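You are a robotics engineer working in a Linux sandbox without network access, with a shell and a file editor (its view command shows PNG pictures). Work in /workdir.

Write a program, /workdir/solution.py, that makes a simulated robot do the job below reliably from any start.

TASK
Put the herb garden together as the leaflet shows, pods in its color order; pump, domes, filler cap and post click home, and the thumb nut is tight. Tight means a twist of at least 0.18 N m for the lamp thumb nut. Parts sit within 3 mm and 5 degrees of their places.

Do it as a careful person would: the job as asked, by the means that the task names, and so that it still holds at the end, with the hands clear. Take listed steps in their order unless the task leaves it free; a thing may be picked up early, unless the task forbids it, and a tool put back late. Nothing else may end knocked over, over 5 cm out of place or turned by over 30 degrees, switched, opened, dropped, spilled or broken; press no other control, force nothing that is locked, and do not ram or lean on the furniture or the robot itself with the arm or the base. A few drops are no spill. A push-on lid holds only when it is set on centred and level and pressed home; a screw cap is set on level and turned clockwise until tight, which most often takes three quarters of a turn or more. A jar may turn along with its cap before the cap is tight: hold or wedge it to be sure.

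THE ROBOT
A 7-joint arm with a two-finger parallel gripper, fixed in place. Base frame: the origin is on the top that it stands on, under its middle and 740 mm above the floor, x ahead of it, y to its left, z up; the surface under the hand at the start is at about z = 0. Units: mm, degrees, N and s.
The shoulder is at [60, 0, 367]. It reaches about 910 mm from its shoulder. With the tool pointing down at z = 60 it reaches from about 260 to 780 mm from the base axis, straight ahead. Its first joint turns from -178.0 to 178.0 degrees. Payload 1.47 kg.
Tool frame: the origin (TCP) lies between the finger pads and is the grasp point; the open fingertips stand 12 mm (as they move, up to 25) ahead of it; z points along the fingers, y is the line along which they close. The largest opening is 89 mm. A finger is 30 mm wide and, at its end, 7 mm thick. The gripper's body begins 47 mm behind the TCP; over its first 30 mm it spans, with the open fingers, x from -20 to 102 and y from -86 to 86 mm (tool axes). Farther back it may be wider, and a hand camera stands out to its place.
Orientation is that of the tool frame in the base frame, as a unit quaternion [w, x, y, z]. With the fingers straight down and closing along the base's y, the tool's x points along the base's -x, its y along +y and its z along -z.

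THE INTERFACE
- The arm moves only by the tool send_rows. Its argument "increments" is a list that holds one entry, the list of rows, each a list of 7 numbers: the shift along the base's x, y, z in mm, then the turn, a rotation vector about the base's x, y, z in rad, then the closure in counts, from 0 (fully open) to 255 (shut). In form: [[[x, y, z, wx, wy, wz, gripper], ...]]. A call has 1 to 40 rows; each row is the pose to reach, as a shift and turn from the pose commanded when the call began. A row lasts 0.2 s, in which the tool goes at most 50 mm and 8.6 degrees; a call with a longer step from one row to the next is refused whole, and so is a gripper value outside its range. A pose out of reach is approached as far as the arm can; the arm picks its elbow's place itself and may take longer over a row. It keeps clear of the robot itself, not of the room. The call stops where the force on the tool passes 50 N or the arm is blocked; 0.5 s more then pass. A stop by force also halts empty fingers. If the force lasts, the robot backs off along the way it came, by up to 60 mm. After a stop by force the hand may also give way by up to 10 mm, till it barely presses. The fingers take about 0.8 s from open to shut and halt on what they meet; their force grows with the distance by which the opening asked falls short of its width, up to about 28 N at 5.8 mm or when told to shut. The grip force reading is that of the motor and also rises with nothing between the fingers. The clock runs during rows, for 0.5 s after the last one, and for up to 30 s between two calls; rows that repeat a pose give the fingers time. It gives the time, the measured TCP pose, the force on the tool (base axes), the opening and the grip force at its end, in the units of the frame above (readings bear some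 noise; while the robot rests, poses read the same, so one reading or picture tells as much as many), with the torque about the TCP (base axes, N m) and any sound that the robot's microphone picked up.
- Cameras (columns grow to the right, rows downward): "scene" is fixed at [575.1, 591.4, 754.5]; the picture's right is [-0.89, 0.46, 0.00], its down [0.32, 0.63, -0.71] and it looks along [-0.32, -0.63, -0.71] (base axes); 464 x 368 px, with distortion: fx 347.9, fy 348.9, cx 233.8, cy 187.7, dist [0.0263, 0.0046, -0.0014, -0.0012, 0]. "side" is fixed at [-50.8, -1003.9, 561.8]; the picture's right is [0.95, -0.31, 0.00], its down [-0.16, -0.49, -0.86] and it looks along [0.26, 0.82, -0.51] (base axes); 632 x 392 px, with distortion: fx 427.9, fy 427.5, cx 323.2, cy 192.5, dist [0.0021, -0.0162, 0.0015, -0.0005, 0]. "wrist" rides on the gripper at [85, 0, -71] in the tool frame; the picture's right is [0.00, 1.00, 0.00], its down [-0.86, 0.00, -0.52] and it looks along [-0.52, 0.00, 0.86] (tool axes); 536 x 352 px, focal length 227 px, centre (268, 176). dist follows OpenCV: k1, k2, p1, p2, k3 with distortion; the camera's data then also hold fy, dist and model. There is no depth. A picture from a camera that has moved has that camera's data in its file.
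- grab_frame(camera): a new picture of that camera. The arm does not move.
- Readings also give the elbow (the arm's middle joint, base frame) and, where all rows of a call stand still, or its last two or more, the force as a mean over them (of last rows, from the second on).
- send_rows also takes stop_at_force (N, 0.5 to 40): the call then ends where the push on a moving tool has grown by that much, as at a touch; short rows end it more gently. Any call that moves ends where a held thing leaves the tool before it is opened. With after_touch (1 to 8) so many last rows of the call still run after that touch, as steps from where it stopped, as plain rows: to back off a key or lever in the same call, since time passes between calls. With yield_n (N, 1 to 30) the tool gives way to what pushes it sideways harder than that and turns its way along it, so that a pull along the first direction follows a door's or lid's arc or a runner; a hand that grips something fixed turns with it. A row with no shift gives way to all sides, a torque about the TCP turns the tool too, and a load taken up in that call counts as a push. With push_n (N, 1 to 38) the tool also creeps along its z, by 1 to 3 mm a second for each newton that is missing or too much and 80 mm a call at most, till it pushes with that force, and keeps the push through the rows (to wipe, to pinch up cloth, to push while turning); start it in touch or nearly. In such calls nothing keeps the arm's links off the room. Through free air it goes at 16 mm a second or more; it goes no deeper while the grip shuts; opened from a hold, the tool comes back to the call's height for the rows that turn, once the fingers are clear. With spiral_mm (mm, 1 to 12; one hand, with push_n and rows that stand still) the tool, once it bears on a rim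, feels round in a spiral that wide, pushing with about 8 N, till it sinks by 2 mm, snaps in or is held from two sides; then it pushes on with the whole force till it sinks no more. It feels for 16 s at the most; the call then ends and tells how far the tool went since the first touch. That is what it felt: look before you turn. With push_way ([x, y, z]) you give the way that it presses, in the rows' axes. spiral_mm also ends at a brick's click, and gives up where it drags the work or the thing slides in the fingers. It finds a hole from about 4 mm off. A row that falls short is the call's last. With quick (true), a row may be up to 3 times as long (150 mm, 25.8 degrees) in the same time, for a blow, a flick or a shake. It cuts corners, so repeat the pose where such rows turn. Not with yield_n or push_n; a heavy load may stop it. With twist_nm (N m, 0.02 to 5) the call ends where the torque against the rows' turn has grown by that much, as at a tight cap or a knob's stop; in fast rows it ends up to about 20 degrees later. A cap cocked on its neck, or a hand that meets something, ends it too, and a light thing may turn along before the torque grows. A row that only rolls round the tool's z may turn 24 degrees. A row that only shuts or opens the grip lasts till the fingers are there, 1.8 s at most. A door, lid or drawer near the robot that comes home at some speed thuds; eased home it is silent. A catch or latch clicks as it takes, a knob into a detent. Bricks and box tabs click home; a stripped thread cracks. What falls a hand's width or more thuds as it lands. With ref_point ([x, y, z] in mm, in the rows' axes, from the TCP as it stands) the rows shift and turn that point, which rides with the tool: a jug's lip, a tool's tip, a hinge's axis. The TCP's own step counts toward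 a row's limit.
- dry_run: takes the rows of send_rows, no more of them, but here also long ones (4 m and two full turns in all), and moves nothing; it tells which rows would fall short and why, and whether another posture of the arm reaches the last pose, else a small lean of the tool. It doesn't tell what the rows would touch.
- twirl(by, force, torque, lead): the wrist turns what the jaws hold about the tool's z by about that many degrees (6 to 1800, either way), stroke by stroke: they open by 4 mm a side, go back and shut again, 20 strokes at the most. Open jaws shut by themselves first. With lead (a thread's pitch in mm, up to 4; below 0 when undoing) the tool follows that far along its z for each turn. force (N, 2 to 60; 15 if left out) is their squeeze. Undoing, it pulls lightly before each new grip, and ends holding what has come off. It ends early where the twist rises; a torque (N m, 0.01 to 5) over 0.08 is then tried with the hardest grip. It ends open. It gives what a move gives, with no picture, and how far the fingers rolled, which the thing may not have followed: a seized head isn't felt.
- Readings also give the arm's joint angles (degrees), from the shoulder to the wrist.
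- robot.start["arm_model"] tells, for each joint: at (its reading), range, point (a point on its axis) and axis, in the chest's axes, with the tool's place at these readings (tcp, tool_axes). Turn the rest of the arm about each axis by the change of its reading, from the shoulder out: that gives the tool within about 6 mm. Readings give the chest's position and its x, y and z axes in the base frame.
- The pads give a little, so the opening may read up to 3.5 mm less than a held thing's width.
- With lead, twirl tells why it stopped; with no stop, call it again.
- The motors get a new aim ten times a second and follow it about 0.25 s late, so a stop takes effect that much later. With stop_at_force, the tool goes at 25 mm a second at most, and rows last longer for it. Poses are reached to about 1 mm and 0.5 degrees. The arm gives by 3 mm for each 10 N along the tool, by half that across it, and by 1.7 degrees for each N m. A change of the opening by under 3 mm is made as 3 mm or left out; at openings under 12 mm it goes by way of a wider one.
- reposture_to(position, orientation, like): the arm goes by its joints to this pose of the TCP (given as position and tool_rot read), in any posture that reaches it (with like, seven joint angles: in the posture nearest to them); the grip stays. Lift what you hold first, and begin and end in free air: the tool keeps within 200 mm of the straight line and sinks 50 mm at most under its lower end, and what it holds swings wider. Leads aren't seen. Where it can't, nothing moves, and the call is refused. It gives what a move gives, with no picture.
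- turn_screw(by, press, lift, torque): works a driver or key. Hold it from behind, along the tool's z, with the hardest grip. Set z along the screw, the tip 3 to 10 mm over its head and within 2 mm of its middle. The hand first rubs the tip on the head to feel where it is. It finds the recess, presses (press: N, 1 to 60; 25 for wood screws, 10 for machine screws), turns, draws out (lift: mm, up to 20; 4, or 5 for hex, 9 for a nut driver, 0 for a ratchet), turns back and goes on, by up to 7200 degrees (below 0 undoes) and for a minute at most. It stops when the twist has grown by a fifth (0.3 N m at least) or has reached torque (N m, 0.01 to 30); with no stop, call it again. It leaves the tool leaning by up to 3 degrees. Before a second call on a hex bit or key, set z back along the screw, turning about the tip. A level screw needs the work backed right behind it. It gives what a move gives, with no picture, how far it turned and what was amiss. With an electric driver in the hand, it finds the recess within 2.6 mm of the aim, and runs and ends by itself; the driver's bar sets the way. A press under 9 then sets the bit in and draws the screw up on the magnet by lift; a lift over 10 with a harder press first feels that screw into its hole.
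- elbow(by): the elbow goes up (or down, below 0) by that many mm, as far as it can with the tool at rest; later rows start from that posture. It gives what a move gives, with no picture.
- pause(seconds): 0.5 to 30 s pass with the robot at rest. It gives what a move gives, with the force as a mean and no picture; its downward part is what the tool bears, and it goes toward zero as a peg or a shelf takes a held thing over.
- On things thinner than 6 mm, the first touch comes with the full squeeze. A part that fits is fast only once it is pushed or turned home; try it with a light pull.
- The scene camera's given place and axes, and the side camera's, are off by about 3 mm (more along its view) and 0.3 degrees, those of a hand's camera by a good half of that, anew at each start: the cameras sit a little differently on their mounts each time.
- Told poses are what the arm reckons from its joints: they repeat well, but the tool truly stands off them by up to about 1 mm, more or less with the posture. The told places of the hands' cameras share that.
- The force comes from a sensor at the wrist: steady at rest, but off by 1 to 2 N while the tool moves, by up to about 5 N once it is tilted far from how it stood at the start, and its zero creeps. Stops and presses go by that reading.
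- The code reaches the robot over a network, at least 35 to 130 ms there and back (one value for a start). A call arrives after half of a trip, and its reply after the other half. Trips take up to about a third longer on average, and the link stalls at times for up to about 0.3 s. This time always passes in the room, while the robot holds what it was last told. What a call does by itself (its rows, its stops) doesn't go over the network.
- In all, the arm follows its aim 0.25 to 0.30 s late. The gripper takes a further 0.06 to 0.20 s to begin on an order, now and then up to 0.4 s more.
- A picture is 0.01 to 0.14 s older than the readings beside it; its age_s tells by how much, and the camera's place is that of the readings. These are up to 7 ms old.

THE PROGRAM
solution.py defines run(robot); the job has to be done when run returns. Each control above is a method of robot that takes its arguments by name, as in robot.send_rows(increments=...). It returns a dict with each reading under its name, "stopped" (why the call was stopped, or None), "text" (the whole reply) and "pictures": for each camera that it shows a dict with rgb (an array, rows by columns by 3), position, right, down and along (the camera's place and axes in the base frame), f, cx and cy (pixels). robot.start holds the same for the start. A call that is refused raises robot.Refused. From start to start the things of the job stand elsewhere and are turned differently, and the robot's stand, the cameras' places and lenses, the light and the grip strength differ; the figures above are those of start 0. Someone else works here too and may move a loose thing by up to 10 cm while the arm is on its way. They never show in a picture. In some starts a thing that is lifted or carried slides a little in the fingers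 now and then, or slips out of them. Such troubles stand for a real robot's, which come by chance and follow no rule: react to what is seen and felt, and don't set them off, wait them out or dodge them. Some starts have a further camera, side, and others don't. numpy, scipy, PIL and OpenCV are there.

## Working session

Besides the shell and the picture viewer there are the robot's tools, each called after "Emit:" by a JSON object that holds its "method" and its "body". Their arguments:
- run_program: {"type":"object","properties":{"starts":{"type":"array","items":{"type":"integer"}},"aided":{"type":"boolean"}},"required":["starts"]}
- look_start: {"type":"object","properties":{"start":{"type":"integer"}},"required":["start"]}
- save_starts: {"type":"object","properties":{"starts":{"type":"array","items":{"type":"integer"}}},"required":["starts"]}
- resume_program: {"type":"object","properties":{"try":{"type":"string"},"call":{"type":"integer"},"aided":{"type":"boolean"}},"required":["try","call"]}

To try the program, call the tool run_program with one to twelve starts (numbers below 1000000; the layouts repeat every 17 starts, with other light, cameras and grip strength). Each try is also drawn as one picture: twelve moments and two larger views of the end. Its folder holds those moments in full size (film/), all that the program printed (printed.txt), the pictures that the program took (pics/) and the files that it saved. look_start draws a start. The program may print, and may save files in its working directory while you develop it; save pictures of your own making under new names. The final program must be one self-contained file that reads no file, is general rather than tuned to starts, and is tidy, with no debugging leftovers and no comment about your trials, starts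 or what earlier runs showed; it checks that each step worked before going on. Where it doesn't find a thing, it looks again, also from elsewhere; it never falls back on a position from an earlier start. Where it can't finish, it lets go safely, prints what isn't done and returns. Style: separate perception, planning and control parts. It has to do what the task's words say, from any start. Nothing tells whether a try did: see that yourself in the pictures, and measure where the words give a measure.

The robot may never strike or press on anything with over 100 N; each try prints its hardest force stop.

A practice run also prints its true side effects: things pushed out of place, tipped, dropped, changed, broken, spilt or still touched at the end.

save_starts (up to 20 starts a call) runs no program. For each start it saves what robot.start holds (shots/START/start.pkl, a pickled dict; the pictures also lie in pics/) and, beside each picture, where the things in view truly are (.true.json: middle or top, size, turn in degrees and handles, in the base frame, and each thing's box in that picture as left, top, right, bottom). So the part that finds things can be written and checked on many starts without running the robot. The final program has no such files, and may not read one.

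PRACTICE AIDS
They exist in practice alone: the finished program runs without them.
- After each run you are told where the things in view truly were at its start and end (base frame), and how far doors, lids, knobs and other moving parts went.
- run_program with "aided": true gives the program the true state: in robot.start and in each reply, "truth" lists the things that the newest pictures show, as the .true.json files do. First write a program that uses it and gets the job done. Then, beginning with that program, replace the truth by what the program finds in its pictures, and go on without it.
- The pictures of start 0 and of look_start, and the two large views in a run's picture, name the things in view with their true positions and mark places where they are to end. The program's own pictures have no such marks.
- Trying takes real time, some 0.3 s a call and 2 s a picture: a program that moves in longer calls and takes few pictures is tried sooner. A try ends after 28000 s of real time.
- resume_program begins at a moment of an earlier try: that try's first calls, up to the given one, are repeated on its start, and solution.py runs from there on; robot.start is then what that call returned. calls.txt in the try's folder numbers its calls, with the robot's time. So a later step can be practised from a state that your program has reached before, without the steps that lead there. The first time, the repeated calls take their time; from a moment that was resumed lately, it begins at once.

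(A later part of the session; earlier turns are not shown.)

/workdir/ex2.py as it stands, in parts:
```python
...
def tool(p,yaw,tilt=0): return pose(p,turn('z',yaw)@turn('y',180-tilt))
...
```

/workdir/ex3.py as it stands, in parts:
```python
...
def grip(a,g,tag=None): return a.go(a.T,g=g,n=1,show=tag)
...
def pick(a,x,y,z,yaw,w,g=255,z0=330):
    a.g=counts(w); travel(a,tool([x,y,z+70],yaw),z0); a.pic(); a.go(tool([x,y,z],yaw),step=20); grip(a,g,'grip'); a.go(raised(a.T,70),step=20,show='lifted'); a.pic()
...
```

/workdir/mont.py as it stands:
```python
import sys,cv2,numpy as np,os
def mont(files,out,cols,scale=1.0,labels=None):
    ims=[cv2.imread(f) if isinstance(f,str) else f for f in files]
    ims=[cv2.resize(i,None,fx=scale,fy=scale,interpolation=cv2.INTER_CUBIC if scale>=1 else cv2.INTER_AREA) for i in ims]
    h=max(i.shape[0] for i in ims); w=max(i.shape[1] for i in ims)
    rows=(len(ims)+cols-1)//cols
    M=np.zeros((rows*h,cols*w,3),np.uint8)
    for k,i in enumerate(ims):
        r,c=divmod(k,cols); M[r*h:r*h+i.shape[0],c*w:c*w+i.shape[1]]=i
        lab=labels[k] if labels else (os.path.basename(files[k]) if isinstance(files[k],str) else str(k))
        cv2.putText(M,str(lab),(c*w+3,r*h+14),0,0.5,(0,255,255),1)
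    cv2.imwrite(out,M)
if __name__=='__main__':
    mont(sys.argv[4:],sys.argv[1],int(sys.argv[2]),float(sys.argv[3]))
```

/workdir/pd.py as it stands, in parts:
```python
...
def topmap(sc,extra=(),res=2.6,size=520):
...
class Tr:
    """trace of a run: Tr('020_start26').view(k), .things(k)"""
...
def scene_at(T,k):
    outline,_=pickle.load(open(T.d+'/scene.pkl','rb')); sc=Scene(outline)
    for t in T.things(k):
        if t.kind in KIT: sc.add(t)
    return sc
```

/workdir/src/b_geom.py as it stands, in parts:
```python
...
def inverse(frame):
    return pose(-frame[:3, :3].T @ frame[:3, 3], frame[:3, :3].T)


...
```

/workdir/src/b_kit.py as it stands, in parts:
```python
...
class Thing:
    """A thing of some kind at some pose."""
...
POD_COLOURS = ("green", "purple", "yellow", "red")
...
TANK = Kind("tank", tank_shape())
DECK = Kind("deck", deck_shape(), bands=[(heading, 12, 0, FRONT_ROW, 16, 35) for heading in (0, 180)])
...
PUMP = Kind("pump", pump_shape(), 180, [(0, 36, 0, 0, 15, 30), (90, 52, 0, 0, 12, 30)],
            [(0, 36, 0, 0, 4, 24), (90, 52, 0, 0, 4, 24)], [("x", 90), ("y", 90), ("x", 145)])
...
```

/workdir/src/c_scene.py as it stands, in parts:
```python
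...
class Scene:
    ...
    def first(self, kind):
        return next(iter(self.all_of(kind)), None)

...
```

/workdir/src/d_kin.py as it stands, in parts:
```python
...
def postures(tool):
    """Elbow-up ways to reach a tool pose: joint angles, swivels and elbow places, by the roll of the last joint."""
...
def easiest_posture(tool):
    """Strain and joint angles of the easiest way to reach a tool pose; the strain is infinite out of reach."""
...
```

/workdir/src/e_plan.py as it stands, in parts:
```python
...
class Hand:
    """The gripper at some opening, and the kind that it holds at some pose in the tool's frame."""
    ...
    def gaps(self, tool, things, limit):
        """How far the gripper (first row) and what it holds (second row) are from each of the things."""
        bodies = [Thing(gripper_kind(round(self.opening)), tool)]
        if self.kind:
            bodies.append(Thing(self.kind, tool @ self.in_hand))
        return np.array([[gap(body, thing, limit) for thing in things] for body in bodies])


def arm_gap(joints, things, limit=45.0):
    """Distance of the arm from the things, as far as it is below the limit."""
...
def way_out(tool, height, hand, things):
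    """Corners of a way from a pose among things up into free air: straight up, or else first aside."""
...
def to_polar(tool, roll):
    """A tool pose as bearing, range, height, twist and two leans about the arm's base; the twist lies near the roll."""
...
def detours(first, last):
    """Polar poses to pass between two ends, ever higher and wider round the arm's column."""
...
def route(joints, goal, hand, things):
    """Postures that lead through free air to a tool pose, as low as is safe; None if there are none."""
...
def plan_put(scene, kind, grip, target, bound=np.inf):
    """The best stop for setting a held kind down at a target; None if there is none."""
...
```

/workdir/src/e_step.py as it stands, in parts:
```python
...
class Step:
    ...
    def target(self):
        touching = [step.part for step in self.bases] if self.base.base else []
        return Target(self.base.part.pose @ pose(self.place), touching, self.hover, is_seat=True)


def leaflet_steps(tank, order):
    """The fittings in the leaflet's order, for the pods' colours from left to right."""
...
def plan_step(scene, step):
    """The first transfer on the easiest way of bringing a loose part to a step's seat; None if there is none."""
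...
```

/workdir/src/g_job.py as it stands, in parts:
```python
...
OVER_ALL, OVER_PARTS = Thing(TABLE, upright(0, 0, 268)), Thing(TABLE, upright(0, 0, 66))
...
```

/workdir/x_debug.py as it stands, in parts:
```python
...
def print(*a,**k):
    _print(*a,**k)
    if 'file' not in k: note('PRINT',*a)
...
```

```bash
cd /workdir && cat src/c_scene.py
```

```text
# ---- The whole scene --------------------------------------------------------

def table_outline(views):
    """Corners of the wooden top that the views show."""
    step, line = 10.0, np.arange(-1100.0, 1100.0, 10.0)
    places = np.stack(np.meshgrid(line, line, [0.0]), axis=-1)[:, :, 0]
    wood, seen = np.zeros((2, len(line), len(line)))
    for view in views:
        index = view.index(places)
        wood += view.fit_of(("wood",))[index]
        seen += view.open[index]
    mask = cv2.morphologyEx((wood > 0.5 * seen).astype(np.uint8), cv2.MORPH_OPEN, np.ones((5, 5), np.uint8))
    patches = cv2.findContours(mask, cv2.RETR_EXTERNAL, cv2.CHAIN_APPROX_SIMPLE)[0]
    if not patches:
        return None
    largest = max(map(cv2.contourArea, patches))
    outline = np.vstack([patch for patch in patches if cv2.contourArea(patch) > 0.25 * largest])
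    return cv2.boxPoints(cv2.minAreaRect(outline)) * step + line[0]


def sides_of(corners):
    """Middle, inward normal and length of each side of a convex outline."""
    for a, b in zip(corners, np.roll(corners, 1, axis=0)):
        normal = unit(np.array([a[1] - b[1], b[0] - a[0]]))
        yield (a + b) / 2, normal * np.sign((corners.mean(axis=0) - a) @ normal), np.linalg.norm(b - a)


class Scene:
    """What is known of the table: the fixtures, the loose parts, and the parts that are built in."""

    def __init__(self, outline):
        self.outline = outline
        self.top, self.stand = Thing(TABLE, np.eye(4)), Thing(STAND, np.eye(4))
        long_sides = sorted(sides_of(outline), key=lambda side: -side[2])[:2]
        middle, normal, _ = max(long_sides, key=lambda side: -side[0] @ side[1])
        wall = Thing(WALL, upright(*(middle + 5 * normal), 0, np.degrees(np.arctan2(normal[0], -normal[1]))))
        self.fixtures, self.loose, self.built = [self.top, self.stand, wall], [], []
        self.shunned = []       # tool poses at which something has gone wrong

    @property
    def things(self):
        return self.fixtures + self.loose + self.built

    @property
    def blinds(self):
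        """The things that may hide others."""
        return [thing for thing in self.things if thing.kind not in (TABLE, WALL)]

    @property
    def supports(self):
        """The things that loose parts may rest on."""
        return [self.top, *(thing for thing in self.things if thing.kind in (TANK, DECK, LAMP, RACK, HOLDER))]

    def without(self, part):
        """The scene less one part."""
        rest = copy.copy(self)
        rest.loose, rest.built = ([thing for thing in things if thing is not part] for things in (self.loose, self.built))
        return rest

    def all_of(self, kind):
        return [thing for thing in self.things if thing.kind is kind]

    def first(self, kind):
        return next(iter(self.all_of(kind)), None)

    def lacking(self, kinds=tuple(KIT)):
        return [kind for kind in kinds if len(self.all_of(kind)) < KIT[kind]]

    def add(self, thing):
        if thing.kind is TANK:
            self.built.insert(0, thing)
        else:
            (self.loose if thing.kind.bands else self.fixtures).append(thing)
        if thing.kind is LEAFLET:
            self.fixtures.append(Thing(LEAFLET_PROP, thing.pose @ inverse(LEAFLET.stance)))

    def on_table(self, places, margin=0.0):
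        """Which places lie inside the table's outline by at least the margin."""
        return np.all([(places[:, :2] - middle) @ normal > margin for middle, normal, _ in sides_of(self.outline)], axis=0)

    def _unoccupied(self, places):
        free = np.ones(len(places), bool)
        for thing in self.blinds:
            if thing.kind not in (RACK, HOLDER, *IN_HOLDER):
                near = free & (np.linalg.norm(places[:, :2] - thing.middle[:2], axis=1) < thing.kind.radius + 3)
                free[near] = thing.distance(places[near] + 8 * UP) > 3
        return places[free]

    def vacant(self, places):
        """Those of some places on the table that no known thing stands on."""
        return self._unoccupied(places[self.on_table(places, 5)])

    def landings(self, places):
        """The vacant places, and over the others those on the flat tops that a falling part may stay on."""
        found = [self.vacant(places)]
        for thing in self.supports[1:]:
            middle, half, _ = thing.kind.shape.boxes[0]
            over = (np.abs(carry(inverse(thing.pose), places) - middle) < half)[:, :2].all(axis=1)
            found.append(self._unoccupied(places[over] + (thing.pose[2, 3] + middle[2] + half[2]) * UP))
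        return np.vstack(found)


def credible(sighting):
    return sighting.match > 0.5 and sighting.fit.support > 0.3 and sighting.score > 1.08


def nearness(a, b):
    """Distance between two things; below 0 where they claim the same room."""
    return min(other.distance(carry(one.pose, one.kind.skin)).min() for one, other in ((a, b), (b, a)))


def gather(scene, kinds, views, centre=(0, 0, 0), radius=1000.0, fallen=False):
    """Looks for what the scene lacks of some kinds, and adds the most credible sightings. Fallen parts may
    lie on any side and on top of others."""
    sightings, footing = [], scene.landings if fallen else scene.vacant
    for kind in scene.lacking(kinds):
        count = KIT[kind] - len(scene.all_of(kind)) + 3
        for rest in range(len(kind.rests) if fallen else 1):
            sightings += search(template_of(kind, rest), views, scene.blinds, centre, radius, count, footing)
    added = []
    for sighting in sorted(filter(credible, sightings), key=lambda sighting: -sighting.score):
        if scene.lacking([sighting.thing.kind]) and all(nearness(sighting.thing, thing) > -2 for thing in added):
            added.append(sighting.thing)
            scene.add(sighting.thing)
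    return sightings


def best_of(kind, frames, views, others):
    """The one of some rough poses at which a kind lies best on the pictures' edges, with its support."""
    things = [Thing(kind, frame) for frame in frames]
    fits = [align([one], views_of(one, views), others, level_frame(one), level_doubt(one, 4, 5)) for one in things]
    return max(((fit.support, thing) for fit, thing in zip(fits, things)), key=lambda pair: pair[0], default=(0, None))


def find_rack(scene, views):
    """Finds the rack, which is as wooden as the table, by its row of dark holes."""
    holes = [sighting.thing.pose[:2, 3] for sighting in
             search(template_of(RACK_HOLE), views, scene.blinds, (0, 0, 0), 1000, 14, scene.vacant) if sighting.score > 1]
    frames, pitch = [], RACK_PLACES[1] - RACK_PLACES[0]
    for a, b in itertools.combinations(holes, 2):
        if abs(np.linalg.norm(b - a) - pitch) < 4:
            heading = np.degrees(np.arctan2(*(b - a)[::-1]))
            frames += [upright(*a, 0, heading) @ upright(-x, 0) for x in RACK_PLACES[:3]]
    support, rack = best_of(RACK, frames, views, scene.blinds)
    if support > 0.3:
        scene.add(rack)


def find_holder(scene, views, centre=(0, 0, 0), radius=1000.0):
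    """Finds the gauge by its orange top, the post by its shiny top nearby, and the holder under the two."""
    best, found, post = 1.3, (), template_of(POST)
    for gauge in search(template_of(GAUGE), views, scene.blinds, centre, radius, 4, scene.vacant)[:2]:
        frames = [gauge.thing.pose @ upright(0, 0, 0, yaw) @ inverse(IN_HOLDER[GAUGE]) for yaw in range(0, 360, 3)]
        places = np.array([frame[:3, 3] for frame in frames])
        matches = post.match(places, 0, post.sights(places, views, scene.blinds))
        frame = frames[matches.argmax()]
        group = [Thing(HOLDER, frame), Thing(POST, frame @ IN_HOLDER[POST]), gauge.thing]
        fit = align(group, views, scene.blinds, gauge.thing.pose, (1, 1, 0, 0, 0, 6))
        if gauge.score + matches.max() + fit.support > best:
            best, found = gauge.score + matches.max() + fit.support, group
    for thing in found:
        scene.add(thing)


def find_again(scene, group, views, held=()):
    """Follows a rigid group of things that may have been shoved some way; tells whether the views show it."""
    others = [*(thing for thing in scene.blinds if thing not in group), *held]
    centre, best, motion = pose(group[0].middle), 0.33, None
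    for (x, y, _), yaw in itertools.product(grid_of(np.zeros(3), 120, 40), (0, -20, 20)):
        start = centre @ upright(x, y, 0, yaw) @ inverse(centre)
        large = [Thing(thing.kind, start @ thing.pose) for thing in group if thing.kind.radius > 60]
        fit = align(large, views, others, level_frame(large[0]), (24, 24, 0, 0, 0, 11))
        if fit.count > 40 and fit.support > best:
            best, motion = fit.support, large[0].pose @ inverse(group[0].pose)
    for thing in group if motion is not None else ():
        thing.pose = motion @ thing.pose
    return motion is not None


def look_in_holder(scene, views):
    """Finds the gauge or the post back in the holder, wherever that has got to."""
    holder = scene.first(HOLDER)
    inside = [part for part in scene.loose if part.kind in IN_HOLDER and holder.distance(part.pose[None, :3, 3])[0] < 0]
    if find_again(scene, [holder, *inside], views):
        for kind in scene.lacking(IN_HOLDER):
            sighting = sight_again(scene, Thing(kind, holder.pose @ IN_HOLDER[kind]), views, 2.0)
            if present(sighting):
                scene.add(sighting.thing)


def rest_on_rack(scene, part, views):
    """A part that stands in one of the rack's holes stands on the rack's floor."""
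    for rack in scene.all_of(RACK):
        if part.pose[2, 3] < 1 and part.stands and rack.distance(part.pose[None, :3, 3] + 15 * UP)[0] < 0:
            part.pose = raised(part.pose, RACK_FLOOR)
            align([part], views_of(part, views), scene.blinds, level_frame(part), level_doubt(part, 5, 0))


def find_lean(scene, part, views):
    """A fallen part that touches something other than the table may lie askew on it."""
    others, middle, views = scene.without(part).blinds, level_frame(part), views_of(part, views)
    if min(nearness(part, thing) for thing in others) > 5:
        return
    best, level = align([part], views, others, middle, level_doubt(part, 2, 2)).support + 0.04, part.pose
    for heading in range(0, 360, 45):
        askew = Thing(part.kind, middle @ nudge((0, 0, 5, *(12 * turn("z", heading)[:, 0]))) @ inverse(middle) @ level)
        support = align([askew], views, others, level_frame(askew), (3, 3, 4, 6, 6, 4)).support
        if support > best:
            best, part.pose = support, askew.pose


def read_order(views, leaflet):
    """The pods' colours from left to right as the leaflet draws them, or None if they can't be made out."""
    shifts = grid_of(np.zeros(3), 7, 1.0)
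    spots = carry(leaflet.pose, shifts[:, None, None] + LEAFLET_PODS[:, None] + grid_of(np.zeros(3), 2, 1.0))
    best, order = 0.45, None
    for view in views:
        index = view.index(spots)
        fits = {colour: view.fit_of((colour,))[index].mean(axis=2) for colour in POD_COLOURS}
        for colours in itertools.permutations(POD_COLOURS):
            each = np.array([fits[colour][:, place] for place, colour in enumerate(colours)])
            score = (0.5 * each.mean(axis=0) + 0.5 * np.sort(each, axis=0)[1]).max()
            if score > best:
                best, order = score, colours
    return order


def read_table(scene, views, centre=(0, 0, 0), radius=1000.0, fallen=False):
    """Adds to the scene what it lacks and the views show within a radius of a centre."""
    gather(scene, LARGE, views, centre, radius)
    if scene.lacking([HOLDER]):
        find_holder(scene, views, centre, radius)
    elif scene.lacking(IN_HOLDER):
        look_in_holder(scene, views)
    known = list(scene.loose)
    gather(scene, (*SMALL, *IN_HOLDER) if fallen else SMALL, views, centre, radius, fallen)
    if scene.lacking([RACK]):
        find_rack(scene, views)
    for part in scene.loose:
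        if part not in known:
            rest_on_rack(scene, part, views)
            if fallen:
                find_lean(scene, part, views)


# ---- Measuring again from close by ------------------------------------------

def match_of(thing, views, others):
    """How well the views' colours fit a thing where it is."""
    template = template_of(thing.kind, thing.rest)
    frame = thing.pose @ inverse(template.rest)
    places = frame[None, :3, 3]
    return float(template.match(places, yaw_of(frame), template.sights(places, views, others))[0])


def sight_again(scene, thing, views, shift=4.0):
    """A new sighting of a thing near the place where it is known to be."""
    others, seen = [other for other in scene.blinds if other is not thing], Thing(thing.kind, thing.pose)
    fit = align([seen], views, others, level_frame(seen), level_doubt(seen, shift, shift))
    return Sighting(seen, match_of(seen, views, others), fit)


def present(sighting):
    """Whether a sighting bears out that a thing is where it was thought to be."""
    return sighting.fit.support > (0.25 if sighting.match > 0.6 else 0.42)


def measure_garden(scene, base, point, views, held=(), shift=4.0):
    """Measures the built-in parts as one, then the base that takes the next part at a point.
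    Tells whether the views bear out where they are."""
    others = [*(thing for thing in scene.blinds if thing not in scene.built), *held]
    before = [thing.pose for thing in scene.built]
    fit = align(scene.built, views, others, pose(point), (shift, shift, 0, 0, 0, shift / 3))
    if fit.support < 0.25 or fit.count < 20:
        for thing, frame in zip(scene.built, before):
            thing.pose = frame
        return fit.count < 20
    if base is not scene.built[0]:
        align([base], views, others + scene.built, pose(point), (1, 1, 0, 0, 0, 0.4 if base.kind is DECK else 0))
    return True


def locate_garden(scene, point, views):
    """Measures the garden near a point, and seeks it round about if it is not where it was."""
    if not measure_garden(scene, scene.built[0], point, views):
        find_again(scene, scene.built, views)


def seated(scene, part, views):
    """Whether the views show a built-in part in its seat, and the deck lying level there."""
    locate_garden(scene, part.middle, views)
    if part.kind is DECK:
        seen = Thing(DECK, part.pose)
        align([seen], views, [thing for thing in scene.blinds if thing is not part], level_frame(seen), (2, 2, 4, 5, 2, 1))
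        if lean_of(seen.pose) > 2.2:
            return False
    return present(sight_again(scene, part, views, 2.0))


class Load:
    """A part in the fingers: the pose at which it was gripped, and its edges as the camera saw them then."""

    def __init__(self, part, grip, view, others):
        self.kind, self.grip, self.attempts = part.kind, grip, 0
        self.in_hand = self.gripped = inverse(view.tool) @ part.pose
        self.gripped[1, 3] -= (self.gripped @ grip.frame)[1, 3]
        seen = self.thing(view.tool)
        align([seen], [view], others, self._pads(view), (1.5, 0.5, 1.5, 0.5, 1.5, 0.5))
        self.likeness = likeness_of(seen, view, others)

    @staticmethod
    def _pads(view):
        """A frame between the pads whose y is the closing line and whose z points up."""
        closing = view.tool[:3, 1]
        across = unit(np.cross(closing, UP))
        return pose(carry(view.tool, (0, 0, 12)), np.c_[across, closing, np.cross(across, closing)])

    def thing(self, tool):
        return Thing(self.kind, tool @ self.in_hand)

    def follow(self, view):
        """Takes in how far the part has slid since it was gripped; a slide that hardly shows is left out."""
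        seen, pads = Thing(self.likeness, view.tool @ self.in_hand @ inverse(self.gripped)), self._pads(view)
        fit = align([seen], [view], [], pads, (3, 0.4, 8, 1, 4, 0.3))
        slide, edges = seen.pose @ inverse(view.tool), Edges(view, Thing(self.likeness, view.tool), [])
        pixels = dot(view.project(carry(slide, edges.points)) - edges.pixels, edges.normals)
        self.in_hand = self.gripped
        if fit.support > 0.3 and np.sqrt(np.mean(pixels ** 2)) > 0.6:
            ray = unit(pads[:3, 3] - view.eye)
            doubtful = np.clip(((slide @ pads)[:3, 3] - pads[:3, 3]) @ ray, -1.2, 1.2) * ray
            self.in_hand = inverse(view.tool) @ shifted(slide, -doubtful) @ view.tool @ self.gripped
```

```bash
cd /workdir && cat x_debug.py; cat t41.py; cut -c1-220 runs/030_start48/log.txt | tail -40
```

```text
import pickle,time as _t
_log=open('log.txt','w',buffering=1); _T0=_t.time(); _N=[0,0.0]
def note(*a):
    with np.printoptions(precision=1,suppress=True,linewidth=200): _print('[%4.0f %4.0f]'%(_N[1],_t.time()-_T0),*a,file=_log)
_print=print
def print(*a,**k):
    _print(*a,**k)
    if 'file' not in k: note('PRINT',*a)
def _wrap(owner,name,after=None,before=None):
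    f=getattr(owner,name) if owner else globals()[name]
    def g(*a,**k):
        b=before(*a,**k) if before else None
        r=f(*a,**k)
        try:
            if after: after(r,b,*a,**k)
        except Exception as e: note('LOGERR',name,repr(e))
        return r
    setattr(owner,name,g) if owner else globals().__setitem__(name,g)
_TRUTH=[None]; _LAST=[None]; _FS=[]
def _rd(self,reply):
    _N[1]=reply['time']; _LAST[0]=reply; _FS.append(np.round(reply['force']).astype(int).tolist())
    if reply.get('heard') or (reply.get('stopped') and 'as was asked' not in reply['stopped']): note('   reply',reply.get('heard'),reply.get('stopped'),'w',reply['gripper_width'],np.round(reply['joint angles']) if 'blocked' in str(reply.get('stopped')) else '')
_wrap(Arm,'_read',before=_rd)
_TR=[]
def _pic(r,b,self): _N[0]+=1; _TR.append(('pic',_N[0],self.tool,self.opening,[(t.kind.name,t.pose) for t in (_J[0].scene.things if _J[0].scene else [])],_J[0].load and (_J[0].load.kind.name,_J[0].load.in_hand),self.mount.error,self.mount.balance,_TRUTH[0])); pickle.dump(_TR,open('trace.pkl','wb'))
def _picture(self):
    r=self.robot.grab_frame(camera='wrist'); _TRUTH[0]=r.get('truth'); return r['pictures']['wrist'],self.tool,self.opening
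Arm.picture=_picture
_wrap(Arm,'picture',_pic)
_J=[None]
_wrap(Job,'__init__',lambda r,b,self,robot:_J.__setitem__(0,self))
def _st(self): return 'z%.1f F%s w%.1f %s'%(self.tool[2,3],np.round(self.force),self.opening,(self.stopped or '')[16:34])
_wrap(Arm,'feel',lambda r,b,self,goal,*a,**k:note('  feel',r,'off',np.round(self.tool[:3,3]-goal[:3,3],1),_st(self)))
_wrap(Arm,'lean_on',lambda r,b,self,f,*a,**k:note('  push',f,k,'moved',np.round(self.tool[:3,3]-b,1),_st(self)),lambda self,*a,**k:self.tool[:3,3].copy())
_wrap(Arm,'grasp',lambda r,b,self,*a:note('  grasp',_st(self)))
_wrap(Arm,'twirl',lambda r,b,self,*a:note('  twirl',_st(self),np.round(self.joints),_LAST[0].get('fingers rolled'),_LAST[0].get('torque')))
_wrap(Arm,'swing',lambda r,b,self,j:np.abs(self.joints-j).max()>6 and note('  swing off',np.round(self.joints-j)))
def _sa(r,b,scene,thing,views,*a): note('  sight pic',_N[0],thing.kind.name,'m%.2f s%.2f n%d'%(r.match,r.fit.support,r.fit.count),'d',np.round(r.thing.middle-thing.middle,1)[:2],'%.1f'%wrap(yaw_of(r.thing.pose)-yaw_of(thing.pose)))
_wrap(None,'sight_again',_sa)
_AL=[None]
_wrap(None,'align',lambda r,b,things,*a:len(_AL)<2 and _AL.append(r))
def _mb(sc,base,*a): del _AL[1:]; return (sc.built[0].pose,base.pose)
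_wrap(None,'measure_garden',lambda r,b,sc,base,p,*a:note('  garden pic',_N[0],r,'s%.2f n%d'%(_AL[1].support,_AL[1].count),'tank',np.round(carry(sc.built[0].pose@inverse(b[0]),p)-p,1)[:2],'%.1f'%wrap(yaw_of(sc.built[0].pose)-yaw_of(b[0])),'base',np.round(carry(base.pose@inverse(b[1]),p)-p,1)[:2]),_mb)
def _fo(r,b,self,view):
    d=view.tool@self.in_hand; e=view.tool@self.gripped
    note('  slide',np.round(d[:3,3]-e[:3,3],1),np.round(np.degrees(rotvec(d[:3,:3]@e[:3,:3].T)),1),'s%.2f n%d'%(_AL[1].support,_AL[1].count))
_wrap(Load,'follow',_fo,lambda *a:_AL.__delitem__(slice(1,None)))
_wrap(None,'plan_step',lambda r,b,sc,step:note('plan',step.name,r and ('%.1f tilt %d at'%(r.strain,round(180-lean_of(r.grip.frame))),np.round(r.part.middle[:2]).tolist(),'' if r.target.is_seat else 'stage lean %d'%lean_of(r.target.pose),'lean %d'%lean_of(r.part.pose))))
def _sv(r,b,self):
    sc=self.scene; note('survey',_N[0],'pics lack',[k.name for k in sc.lacking()],[s.name for s in self.steps[6:10]],'mount',np.round(self.arm.mount.error,2).tolist())
    pickle.dump((sc.outline,[(t.kind.name,t.pose) for t in sc.things if t.kind in KIT]),open('scene.pkl','wb'))
_wrap(Job,'survey',_sv)
_wrap(Job,'press',before=lambda self,step:note(' press',step.name))
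_wrap(Job,'look_for',lambda r,b,self,k:note(' looked; lack',[k.name for k in self.scene.lacking()]),lambda self,k:note(' look_for',k.name,self.lost_at))
_wrap(Arm,'bear_down',lambda r,b,self,f,*a:note('  bear',f,'k%.1f'%stiffness_at(self.tool),'moved',np.round(self.tool[:3,3]-b,1),str(_FS).replace(' ','')),lambda self,*a:(_FS.clear(),self.tool[:3,3].copy())[1])
_wrap(None,'find_again',lambda r,b,sc,g,*a:note('  find_again',g[0].kind.name,r,np.round(g[0].middle-b,1)),lambda sc,g,*a:g[0].middle)
def _ga(r,b,sc,kinds,views,c=None,rad=None,fallen=False):
    for s in sorted(r,key=lambda s:-s.score)[:3] if fallen else (): note('   cand pic',_N[0],s.thing.kind.name,'m%.2f s%.2f'%(s.match,s.fit.support),np.round(s.thing.middle),'lean %d'%lean_of(s.thing.pose),s.thing in sc.loose)
_wrap(None,'gather',_ga)
_wrap(Job,'touch_top',lambda r,b,self,step,*a:note('  top %.1f'%r,step.fast))
class _Robot:
    def __init__(s,r): s.r=r
    def __getattr__(s,n):
        f=getattr(s.r,n)
        if n!='reposture_to': return f
        def g(**k):
            try: return f(**k)
            except s.r.Refused as e: note('   refused',str(e)[:160],np.round(_J[0].arm.joints),np.round(k['like'])); raise
        return g
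_run=run
def run(robot):
    import traceback
    try: _run(_Robot(robot))
    except Exception: note('CRASH',traceback.format_exc()); _print('CRASH')
exec(open('/workdir/pd.py').read())
def scene_at(T,k):
    outline,_=pickle.load(open(T.d+'/scene.pkl','rb')); sc=Scene(outline)
    for t in T.things(k):
        if t.kind in KIT: sc.add(t)
    return sc
T=Tr('026_start41'); k=max(T.tr); print(k); sc=scene_at(T,k)
steps=leaflet_steps(sc.first(TANK),POD_COLOURS)
pump=Thing(PUMP,steps[0].target.pose); sc.built.append(pump); steps[0].part=pump
t=T.tr[k][2]; print(t[:3,3],easiest_posture(t),lean_of(t))
tr=plan_step(sc,steps[1]); goal=tr.pick.way_in[-1]; print(goal[:3,3],easiest_posture(goal),len(tr.pick.way_in))
for z in (112,120,135):
  start=t.copy(); start[:3,3]+=(-5.1+.3,-1.8-.7,0); start[2,3]=z; j=easiest_posture(start)[1]; print(z,j)
  h=Hand(tr.grip.wide); th=[*sc.things,OVER_PARTS]
  g=h.gaps(start,th,25)[0]; print([(x.kind.name,round(v,1)) for x,v in zip(th,g) if v<25],arm_gap(j,th))
  print(route(j,goal,h,th))
print(h.gaps(goal,th,25).min(),arm_gap(easiest_posture(goal)[1],th))
[ 187  286]   slide [0.6 0.1 0. ] [ 0.1 -1.5  0. ] s0.71 n41
[ 187  286]   garden pic 27 True s0.77 n125 tank [-0.4 -0. ] 0.0 base [-0.4 -0. ]
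[ 195  293]   feel True off [ 0.1  0.2 -0.1] z60.9 F[ 0. -0. -1.] w51.9 
[ 198  296]   feel False off [0.3 0.1 4.9] z51.9 F[0. 0. 1.] w51.9 : the force on the
[ 208  307]   bear 22.0 k6.1 moved [ 0.3 -0.2 -0.3] [[-1,0,3],[0,1,5],[-2,2,9],[-1,2,11],[-2,3,14],[-3,2,17],[-2,2,19],[-1,2,19],[-1,2,19],[-1,3,21],[-1,1,4]]
[ 212  310]   garden pic 28 True s0.70 n136 tank [-0.1 -0. ] -0.0 base [-0.1 -0. ]
[ 212  310]   sight pic 28 pump m0.59 s0.74 n52 d [-0.4 -0.4] 0.0
[ 212  310]  press pump
[ 224  317]   feel False off [ 0.2 -0.4  6.8] z67.8 F[0. 0. 0.] w13.9 : the force on the
[ 234  325]    reply snap None w 23.2 
[ 235  326]   bear 40.0 k6.1 moved [-0.5  0.3 -1.5] [[1,0,3],[0,1,6],[-1,0,8],[-1,1,12],[-1,1,14],[-1,2,19],[-1,3,22],[-2,2,24],[-2,2,27],[-2,3,28],[2,1,6]]
[ 236  327]    reply None stopped in row 3: the held thing left the tool; the commanded pose is now the measured one w 13.3 
[ 236  327] PRINT pump: the way out was blocked (stopped in row 3: the held thing left the tool; the commanded pose is now the measured one)
[ 240  329] RESULT pump True 197
[ 240  329] plan deck ('1.2 tilt 0 at', [298.0, 16.0], '', 'lean 0')
[ 245  332]    refused it found no way there; nothing moved [-42. -24.  46. 169.  33.  32. 156.] [-54. -18.  64. 173.  48.  22. 147.]
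[ 248  333]   swing off [ 16.   5. -20.   2. -16.  -5.  11.]
[ 248  334]   sight pic 29 deck m1.23 s0.73 n147 d [-0.2  0.3] 0.2
[ 259  339]   feel True off [-0.6 -0.2  0.6] z44.0 F[ 0. -0.  0.] w28.4 
[ 262  341]   grasp z43.3 F[0. 0. 0.] w11.9 
[ 270  349] PRINT deck: there is no free way
[ 270  349] PRINT deck: there is no free way
[ 270  350] PRINT deck: there is no free way
[ 270  350] PRINT deck: there is no free way
[ 270  351] PRINT deck: there is no free way
[ 270  352] PRINT deck: there is no free way
[ 270  352] RESULT deck False 30
[ 270  352] PRINT standing down: there is no free way
[ 270  353] PRINT standing down: there is no free way
[ 270  353] PRINT standing down: there is no free way
[ 270  354] PRINT post: there is no free way
[ 270  355] PRINT post: there is no free way
[ 270  355] PRINT post: there is no free way
[ 270  356] PRINT post: there is no free way
[ 270  356] PRINT post: there is no free way
[ 270  357] PRINT post: there is no free way
[ 270  357] RESULT post False 0
[ 270  358] PRINT standing down: there is no free way
[ 270  359] PRINT standing down: there is no free way
[ 270  360] PRINT standing down: there is no free way
```

```bash
cd /workdir && tail -8 runs/030_start48/calls.txt | cut -c1-250; cat > t48.py <<'E'
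exec(open('/workdir/pd.py').read())
T=Tr('030_start48'); k=max(T.tr); print(k); sc=scene_at(T,29)
steps=leaflet_steps(sc.first(TANK),POD_COLOURS)
for t in sc.loose:
    if t.kind is PUMP: sc.loose.remove(t); break
pump=Thing(PUMP,steps[0].target.pose); sc.built.append(pump); steps[0].part=pump
tr=plan_step(sc,steps[1]); print('pick',tr.pick.tool[:3,3],easiest_posture(tr.pick.tool),[easiest_posture(w) for w in tr.pick.way_out])
print('in',[easiest_posture(w) for w in tr.pick.way_in])
sc.loose.remove(tr.part)
stop=plan_put(sc,DECK,tr.grip,steps[1].target); goal=stop.way_in[-1]; print('put',goal[:3,3],easiest_posture(goal))
h=Hand(tr.grip.width,DECK,inverse(tr.grip.frame)); th=[*sc.things,OVER_PARTS]
start=tr.pick.way_out[-1]; j=easiest_posture(start)[1]
g=h.gaps(start,th,25).min(0); print([(x.kind.name,round(v,1)) for x,v in zip(th,g) if v<25],arm_gap(j,th))
g=h.gaps(goal,th,25).min(0); print([(x.kind.name,round(v,1)) for x,v in zip(th,g) if v<25],arm_gap(easiest_posture(goal)[1],th))
print(route(j,goal,h,th))
print(to_polar(start,j[6]),to_polar(goal,easiest_posture(goal)[1][6]))
cv2.imwrite('v/s.png',topmap(sc,[Thing(DECK,start@h.in_hand),Thing(DECK,goal@h.in_hand)]))
E
python3 t48.py
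```

```text
135 257.4 s send_rows
136 258.7 s send_rows
137 259.6 s send_rows
138 260.5 s send_rows
139 261.8 s send_rows
140 261.9 s grab_frame
141 267.1 s send_rows
142 269.8 s send_rows
30
pick [296.31 -19.37  43.42] (np.float64(0.6458281040946596), array([ -40.67,   17.6 ,   16.41,  162.64,  -84.91,    4.92, -117.  ])) [(np.float64(0.6218650269153387), array([ 47.78,  14.68, -32.94, 165.6 ,  75.93,   8.17, 123.  ])), (np.float64(0.6439713883905319), array([ 51.57,  12.27, -37.59, 167.33,  68.89,   7.99, 129.  ])), (np.float64(0.6453018372733625), array([ 59.63,  11.34, -47.07, 167.69,  61.54,   9.43, 135.  ])), (np.float64(0.6948603558645299), array([ 70.53,  11.91, -58.82, 167.32,  57.94,  12.02, 138.  ])), (np.float64(1.0842991214658424), array([ 93.38,  15.88, -81.14, 167.78,  59.02,  18.39, 138.  ])), (np.float64(1.1419309639664148), array([-65.85, -12.08,  74.22, 170.34,  42.45,  17.36, 150.  ])), (np.float64(1.1431619703317004), array([-59.61, -18.56,  69.04, 170.01,  47.06,  23.95, 147.  ])), (np.float64(1.2215788669461953), array([-50.97, -21.3 ,  59.08, 170.54,  42.74,  27.34, 150.  ])), (np.float64(1.3159274591869552), array([-44.08, -23.96,  50.67, 170.87,  38.2 ,  30.53, 153.  ])), (np.float64(1.4631596268493419), array([  33.1 ,  -27.94,  -47.78,  170.62,  -37.35,   34.89, -156.  ])), (np.float64(1.51324366868618), array([  32.11,  -31.82,  -45.95,  170.16,  -36.81,   39.23, -156.  ])), (np.float64(1.536178569016892), array([  31.79,  -33.63,  -45.14,  169.87,  -36.48,   41.33, -156.  ]))]
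in [(np.float64(1.2388255306659202), array([-53.82, -18.12,  64.34, 172.64,  47.67,  22.29, 147.  ]))]
put [ 288.08 -245.94  167.92] (np.float64(0.02396788976235944), array([ -43.43,   -7.81,   -3.88,  155.81,   -0.99,   31.98, -135.  ]))
[] 43.44653717685213
[] 45.0
[array([ -43.43,   -7.81,   -3.88,  155.81,   -0.99,   31.98, -135.  ])]
[  -4.43  251.06  168.42 -181.33   -0.     -0.  ] [ -47.16  335.42  167.92 -135.73    0.     -0.  ]
```

View /workdir/v/s.png

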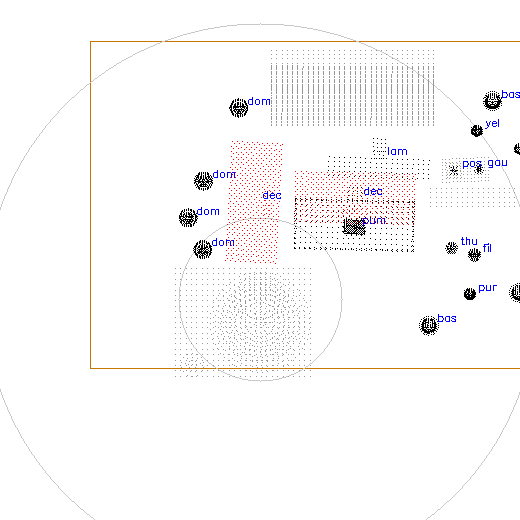

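```bash
cd /workdir && cat >> t48.py <<'E'
print('----')
js,sw,_=postures(start)
for jj,s in zip(js[::4],sw[::4]): print(np.round(jj),round(s))
j=js[np.argmin(np.abs(js[:,6]-165))]; print(j)
print(route(j,goal,h,th))
final=easiest_posture(goal)[1]
for n,vias in enumerate(detours(to_polar(start,j[6]),to_polar(goal,final[6]))):
    if n%9==8 and n<60:
        st=[*map(posture_near,vias),final]
        print(n,[np.round(v[:4]).tolist() for v in vias]); print('   ',[None if s is None else np.round(s).tolist() for s in st])
E
python3 t48.py | sed -n '/----/,$p' | cut -c1-330
```

```text
----
[  19.  -29.  -30.  171.  -24.   37. -165.] 15
[  36.  -36.  -50.  169.  -41.   43. -153.] 27
[  50.  -50.  -66.  167.  -57.   56. -141.] 46
[  63.  -82.  -76.  165.  -75.   86. -129.] 81
[-112.  -70.   81.  153. -107.  -76.  -81.] -71
[-109.  -46.   83.  150. -120.  -56.  -69.] -46
[-108.  -32.   86.  148. -132.  -46.  -57.] -33
[  71.   23.  -89.  146. -143.  -40.  -45.] -23
[  69.   16.  -83.  144. -153.  -37.  -33.] -16
[  62.   10.  -72.  143. -163.  -35.  -21.] -10
[  38.    5.  -45.  142. -174.  -34.   -9.] -4
[-32.   4.  29. 142. 176. -34.   3.] 2
[-67.   8.  68. 143. 166. -35.  15.] 8
[-76.  14.  81. 144. 156. -36.  27.] 14
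[-80.  21.  88. 145. 146. -39.  39.] 21
[ 99. -30. -87. 147. 135. -44.  51.] 30
[100. -42. -84. 149. 124. -53.  63.] 42
[102. -61. -82. 152. 111. -69.  75.] 62
[ 104.  102. -102.  164.   82.  105.  123.] -101
[-62. -56.  69. 167.  62.  62. 135.] -53
[-49. -39.  55. 169.  45.  46. 147.] -32
[-33. -31.  36. 171.  28.  39. 159.] -18
[-24.39 -28.36  25.23 171.2   19.91  36.5  165.  ]
[array([-112.53,  -19.13,   69.45,  154.36,   30.91,   36.68,  156.  ]), array([ -43.43,   -7.81,   -3.88,  155.81,   -0.99,   31.98, -135.  ])]
8 [[-4.0, 251.0, 208.0, 179.0], [-4.0, 321.0, 208.0, 179.0], [-47.0, 405.0, 208.0, -136.0], [-47.0, 335.0, 208.0, -136.0]]
    [[32.0, -35.0, -40.0, 163.0, -30.0, 49.0, -159.0], [-50.0, -25.0, 47.0, 155.0, 26.0, 45.0, 159.0], [-23.0, -2.0, -24.0, 140.0, -1.0, 41.0, -135.0], [-35.0, -15.0, -13.0, 154.0, -5.0, 41.0, -132.0], [-43.0, -8.0, -4.0, 156.0, -1.0, 32.0, -135.0]]
17 [[-4.0, 251.0, 208.0, 179.0], [-4.0, 321.0, 208.0, 179.0], [-4.0, 321.0, 208.0, -136.0], [-47.0, 405.0, 208.0, -136.0], [-47.0, 335.0, 208.0, -136.0]]
    [[32.0, -35.0, -40.0, 163.0, -30.0, 49.0, -159.0], [-50.0, -25.0, 47.0, 155.0, 26.0, 45.0, 159.0], [6.0, -18.0, -11.0, 156.0, -5.0, 41.0, -132.0], [-23.0, -2.0, -24.0, 140.0, -1.0, 41.0, -135.0], [-35.0, -15.0, -13.0, 154.0, -5.0, 41.0, -132.0], [-43.0, -8.0, -4.0, 156.0, -1.0, 32.0, -135.0]]
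26 [[-4.0, 251.0, 248.0, 179.0], [-4.0, 321.0, 248.0, 179.0], [-4.0, 321.0, 248.0, -136.0], [-47.0, 405.0, 248.0, -136.0], [-47.0, 335.0, 248.0, -136.0]]
    [[27.0, -39.0, -32.0, 160.0, -24.0, 57.0, -162.0], [37.0, -30.0, -41.0, 152.0, -24.0, 54.0, -162.0], [5.0, -23.0, -9.0, 153.0, -5.0, 50.0, -132.0], [-40.0, -6.0, -7.0, 138.0, -1.0, 48.0, -135.0], [-37.0, -20.0, -10.0, 151.0, -5.0, 49.0, -132.0], [-43.0, -8.0, -4.0, 156.0, -1.0, 32.0, -135.0]]
35 [[-4.0, 251.0, 288.0, 179.0], [-4.0, 321.0, 288.0, 179.0], [-4.0, 321.0, 288.0, -136.0], [-47.0, 405.0, 288.0, -136.0], [-47.0, 335.0, 288.0, -136.0]]
    [[20.0, -48.0, -22.0, 159.0, -18.0, 67.0, -165.0], [36.0, -34.0, -37.0, 148.0, -23.0, 62.0, -162.0], [-3.0, -27.0, -2.0, 149.0, -1.0, 58.0, -135.0], [-43.0, -10.0, -5.0, 134.0, -1.0, 56.0, -135.0], [-45.0, -24.0, -2.0, 147.0, -1.0, 57.0, -135.0], [-43.0, -8.0, -4.0, 156.0, -1.0, 32.0, -135.0]]
44 [[-4.0, 251.0, 328.0, 179.0], [-4.0, 321.0, 328.0, 179.0], [-4.0, 321.0, 328.0, -136.0], [-47.0, 405.0, 328.0, -136.0], [-47.0, 335.0, 328.0, -136.0]]
    [[24.0, -44.0, -23.0, 150.0, -17.0, 72.0, -165.0], [31.0, -35.0, -30.0, 144.0, -18.0, 68.0, -165.0], [-3.0, -29.0, -1.0, 144.0, -1.0, 65.0, -135.0], [-43.0, -12.0, -4.0, 130.0, -1.0, 62.0, -135.0], [-45.0, -26.0, -2.0, 142.0, -1.0, 64.0, -135.0], [-43.0, -8.0, -4.0, 156.0, -1.0, 32.0, -135.0]]
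53 [[-4.0, 251.0, 368.0, 179.0], [-4.0, 321.0, 368.0, 179.0], [-4.0, 321.0, 368.0, -136.0], [-47.0, 405.0, 368.0, -136.0], [-47.0, 335.0, 368.0, -136.0]]
    [[28.0, -39.0, -25.0, 141.0, -16.0, 76.0, -165.0], [31.0, -36.0, -29.0, 138.0, -17.0, 75.0, -165.0], [-3.0, -31.0, -1.0, 139.0, -1.0, 72.0, -135.0], [-43.0, -14.0, -3.0, 124.0, -1.0, 69.0, -135.0], [-38.0, -28.0, -8.0, 136.0, -4.0, 72.0, -132.0], [-43.0, -8.0, -4.0, 156.0, -1.0, 32.0, -135.0]]
```

Emit:
{"method": "resume_program", "body": {"try": "030_start48", "call": 142}}

```text
start 48: the program ran to its end; ended at 270 s after 0 calls; force stops 0; side effects: hg deck is still touched; picture: runs/031_start48/film.png
truly, at the start (base frame, mm): herb garden tank middle [270.0, -245.0, 44.0], turned -91.0 degrees; planting deck middle [297.0, 16.0, 18.0], turned -3.0 degrees; grow basket middle [-9.0, -439.0, 29.0], turned 30.0 degrees; basil seed pod middle [451.0, -674.0, 32.0], turned 33.0 degrees; grow basket middle [77.0, -673.0, 29.0], turned 58.0 degrees; chive seed pod middle [74.0, -545.0, 32.0], turned -90.0 degrees; grow basket middle [575.0, -603.0, 29.0], turned -24.0 degrees; dill seed pod middle [498.0, -562.0, 32.0], turned -50.0 degrees; grow basket middle [231.0, -727.0, 29.0], turned 40.0 degrees; thyme seed pod middle [394.0, -690.0, 32.0], turned 54.0 degrees; water gauge middle [398.0, -568.0, 57.0], turned -88.0 degrees; grow lamp middle [427.0, -308.0, 12.0], turned -92.0 degrees; water pump middle [124.0, -383.0, 20.0], turned -108.0 degrees; grow dome middle [188.0, 149.0, 19.0], turned -92.0 degrees; grow dome middle [270.0, 187.0, 19.0], turned 9.0 degrees; grow dome middle [366.0, 147.0, 19.0], turned 99.0 degrees
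truly, at the end (base frame, mm): herb garden tank middle [269.0, -245.0, 44.0], turned -91.0 degrees; planting deck middle [311.0, 15.0, 295.0], turned -3.0 degrees; grow basket middle [-9.0, -439.0, 29.0], turned 30.0 degrees; basil seed pod middle [451.0, -674.0, 32.0], turned 33.0 degrees; grow basket middle [77.0, -673.0, 29.0], turned 58.0 degrees; chive seed pod middle [74.0, -545.0, 32.0], turned -90.0 degrees; grow basket middle [575.0, -603.0, 29.0], turned -24.0 degrees; dill seed pod middle [498.0, -562.0, 32.0], turned -50.0 degrees; grow basket middle [231.0, -727.0, 29.0], turned 40.0 degrees; thyme seed pod middle [394.0, -690.0, 32.0], turned 54.0 degrees; water gauge middle [398.0, -568.0, 57.0], turned -88.0 degrees; grow lamp middle [427.0, -308.0, 12.0], turned -92.0 degrees; water pump middle [248.0, -244.0, 31.0], turned 89.0 degrees; grow dome middle [188.0, 149.0, 19.0], turned -92.0 degrees; grow dome middle [270.0, 187.0, 19.0], turned 9.0 degrees; grow dome middle [366.0, 147.0, 19.0], turned 99.0 degrees
CRASH
```

```bash
cd /workdir && cat > solution.py <<'E'
def run(robot):
    print(robot.start['joint angles'], robot.start['position'], robot.start['tool_rot'])
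E
tail -5 runs/031_start48/log.txt | cut -c1-200; cut -c1-200 runs/030_start50/log.txt | sed -n '/plan deck/,$p' | head -70
```

```text
  File "solution.py", line 2632, in _run
    job=Job(robot); _RNG[0]=np.random.default_rng(int(np.sum(robot.start.get('pictures',{'wrist':{'rgb':1}})['wrist']['rgb'])))
                                                             ~~~~~~~~~~~~~~~~~~~~~~~~~~~~~~~~~~~~~~~~~~~~~~~^^^^^^^^^
KeyError: 'wrist'

[ 233  353] plan deck ('2.4 tilt 22 at', [236.0, 165.0], '', 'lean 0')
[ 244  359]   sight pic 26 deck m0.88 s0.74 n137 d [-0.4 -0.4] 0.0
[ 256  365]   feel True off [ 0.2 -0.1  0.5] z44.9 F[ 0. -0. -0.] w27.5 
[ 259  366]   grasp z44.7 F[-0. -0. -0.] w11.9 
[ 267  375]   slide [ 0.5 -0.4 -0.7] [-0.1 -0.1 -0. ] s0.81 n92
[ 267  375]   garden pic 28 True s0.98 n23 tank [-0.5 -1.5] 0.1 base [-0.5 -1.5]
[ 274  381]   feel True off [-0.5 -0.7  0. ] z138.0 F[ 0. -0. -2.] w11.9 
[ 279  387]   feel False off [ 0.2 -1.3  6.7] z128.7 F[ 0. -0. -1.] w11.9 : the force on the
[ 282  390]   feel True off [ 0.8 -0.2  0.2] z138.2 F[ 0. -0. -2.] w11.9 
[ 287  396]   feel False off [ 0.  -0.8  9.6] z131.6 F[ 2. -1. -1.] w11.9 : the force on the
[ 290  400]   feel True off [ 0.2  0.2 -0.1] z137.9 F[ 0. -0. -2.] w11.9 
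[ 295  407]   feel False off [-0.9  0.1  6.5] z128.5 F[-1. -0. -2.] w11.9 : the force on the
[ 298  410]   feel True off [ 0.7  0.  -0.2] z137.8 F[-0. -0. -2.] w11.9 
[ 304  418]   feel False off [-0.1 -0.4  6.1] z128.1 F[-0. -0. -1.] w11.9 : the force on the
[ 306  421]   feel True off [0.6 0.  0. ] z138.0 F[-0.  0. -2.] w11.9 
[ 312  429]   feel False off [-0.2  0.1  6.1] z128.1 F[ 0.  0. -0.] w11.9 : the force on the
[ 314  431]   feel True off [ 0.1  0.  -0.1] z137.9 F[ 0. -0. -2.] w11.9 
[ 319  438]   feel False off [ 0.6  0.1 11.1] z133.1 F[-0.  0. -1.] w11.9 : the force on the
[ 322  442]   feel True off [0.7 0.4 0.1] z138.1 F[ 0.  0. -2.] w11.9 
[ 328  449]   feel False off [ 0.3 -0.  10.3] z132.3 F[-0. -0. -1.] w11.9 : the force on the
[ 329  450] PRINT deck: the deck does not go into the tank
[ 330  452]   slide [ 0.9 -0.8  0.3] [-0.8 -1.  -0.4] s0.76 n93
[ 330  452]   garden pic 29 True s0.94 n24 tank [-0.7 -0.2] 0.1 base [-0.7 -0.2]
[ 336  460]   feel True off [ 0.1 -0.1  0.3] z137.7 F[ 0. -0. -2.] w11.9 
[ 342  468]   feel False off [ 0.4 -0.1  6.5] z127.9 F[-0.  1.  1.] w11.9 : the force on the
[ 344  470]   feel True off [ 0.6 -0.4  0.1] z137.5 F[ 0. -0. -2.] w11.9 
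[ 349  477]   feel False off [ 0.  -0.2 11.6] z133.0 F[ 0.  0. -1.] w11.9 : the force on the
[ 352  481]   feel True off [ 0.7 -0.4  0.1] z137.5 F[ 0. -0. -2.] w11.9 
[ 359  490]   feel False off [-0.3 -0.6  6.8] z128.2 F[-1. -0.  1.] w11.9 : the force on the
[ 362  493]   feel True off [-0.7 -0.2  0.2] z137.6 F[ 0. -0. -2.] w11.9 
[ 368  501]   feel False off [ 0.1 -0.4  6.4] z127.8 F[ 0. -0. -2.] w11.9 : the force on the
[ 370  504]   feel True off [ 0.2  0.3 -0.6] z136.8 F[ 0. -0. -2.] w11.9 
[ 376  511]   feel False off [0.2 0.  6.4] z127.8 F[-0.  0.  0.] w11.9 : the force on the
[ 378  514]   feel True off [-0.5 -0.1 -0.4] z137.0 F[ 0. -0. -2.] w11.9 
[ 383  520]   feel False off [ 0.2  0.5 11.8] z133.2 F[ 0.  0. -1.] w11.9 : the force on the
[ 386  524]   feel True off [ 0.6 -0.3  0.2] z137.6 F[-0. -0. -2.] w11.9 
[ 392  530]   feel False off [-1.4 -0.3  7.7] z129.1 F[-2.  0. -1.] w11.9 : the force on the
[ 393  531] PRINT deck: the deck does not go into the tank
[ 393  532] PRINT deck: there is no room to set the part down
[ 393  532] PRINT deck: there is no room to set the part down
[ 393  532] PRINT deck: there is no room to set the part down
[ 393  532] PRINT deck: there is no room to set the part down
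[ 393  532] RESULT deck False 160
[ 393  532] PRINT standing down: there is no room to set the part down
[ 393  532] PRINT standing down: there is no room to set the part down
[ 393  532] PRINT standing down: there is no room to set the part down
[ 393  532] PRINT post: there is no room to set the part down
[ 393  532] PRINT post: there is no room to set the part down
[ 393  533] PRINT post: there is no room to set the part down
[ 393  533] PRINT post: there is no room to set the part down
[ 393  533] PRINT post: there is no room to set the part down
[ 393  533] PRINT post: there is no room to set the part down
[ 393  533] RESULT post False 0
[ 393  533] PRINT standing down: there is no room to set the part down
[ 393  533] PRINT standing down: there is no room to set the part down
[ 393  533] PRINT standing down: there is no room to set the part down
```

Emit:
{"method": "resume_program", "body": {"try": "030_start48", "call": 142}}

```text
start 48: the program ran to its end; ended at 270 s after 0 calls; force stops 0; side effects: hg deck is still touched; picture: runs/032_start48/film.png
truly, at the start (base frame, mm): herb garden tank middle [270.0, -245.0, 44.0], turned -91.0 degrees; planting deck middle [297.0, 16.0, 18.0], turned -3.0 degrees; grow basket middle [-9.0, -439.0, 29.0], turned 30.0 degrees; basil seed pod middle [451.0, -674.0, 32.0], turned 33.0 degrees; grow basket middle [77.0, -673.0, 29.0], turned 58.0 degrees; chive seed pod middle [74.0, -545.0, 32.0], turned -90.0 degrees; grow basket middle [575.0, -603.0, 29.0], turned -24.0 degrees; dill seed pod middle [498.0, -562.0, 32.0], turned -50.0 degrees; grow basket middle [231.0, -727.0, 29.0], turned 40.0 degrees; thyme seed pod middle [394.0, -690.0, 32.0], turned 54.0 degrees;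 water gauge middle [398.0, -568.0, 57.0], turned -88.0 degrees; grow lamp middle [427.0, -308.0, 12.0], turned -92.0 degrees; water pump middle [124.0, -383.0, 20.0], turned -108.0 degrees; grow dome middle [188.0, 149.0, 19.0], turned -92.0 degrees; grow dome middle [270.0, 187.0, 19.0], turned 9.0 degrees; grow dome middle [366.0, 147.0, 19.0], turned 99.0 degrees
truly, at the end (base frame, mm): herb garden tank middle [269.0, -245.0, 44.0], turned -91.0 degrees; planting deck middle [311.0, 15.0, 295.0], turned -3.0 degrees; grow basket middle [-9.0, -439.0, 29.0], turned 30.0 degrees; basil seed pod middle [451.0, -674.0, 32.0], turned 33.0 degrees; grow basket middle [77.0, -673.0, 29.0], turned 58.0 degrees; chive seed pod middle [74.0, -545.0, 32.0], turned -90.0 degrees; grow basket middle [575.0, -603.0, 29.0], turned -24.0 degrees; dill seed pod middle [498.0, -562.0, 32.0], turned -50.0 degrees; grow basket middle [231.0, -727.0, 29.0], turned 40.0 degrees; thyme seed pod middle [394.0, -690.0, 32.0], turned 54.0 degrees; water gauge middle [398.0, -568.0, 57.0], turned -88.0 degrees; grow lamp middle [427.0, -308.0, 12.0], turned -92.0 degrees; water pump middle [248.0, -244.0, 31.0], turned 89.0 degrees; grow dome middle [188.0, 149.0, 19.0], turned -92.0 degrees; grow dome middle [270.0, 187.0, 19.0], turned 9.0 degrees; grow dome middle [366.0, 147.0, 19.0], turned 99.0 degrees
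[109.5, 72.8, -134.6, 151.3, 42.9, 93.7, 132.6] [309.6, -19.7, 320.3] [-0.001, 0.026, 1.0, 0.0]
```

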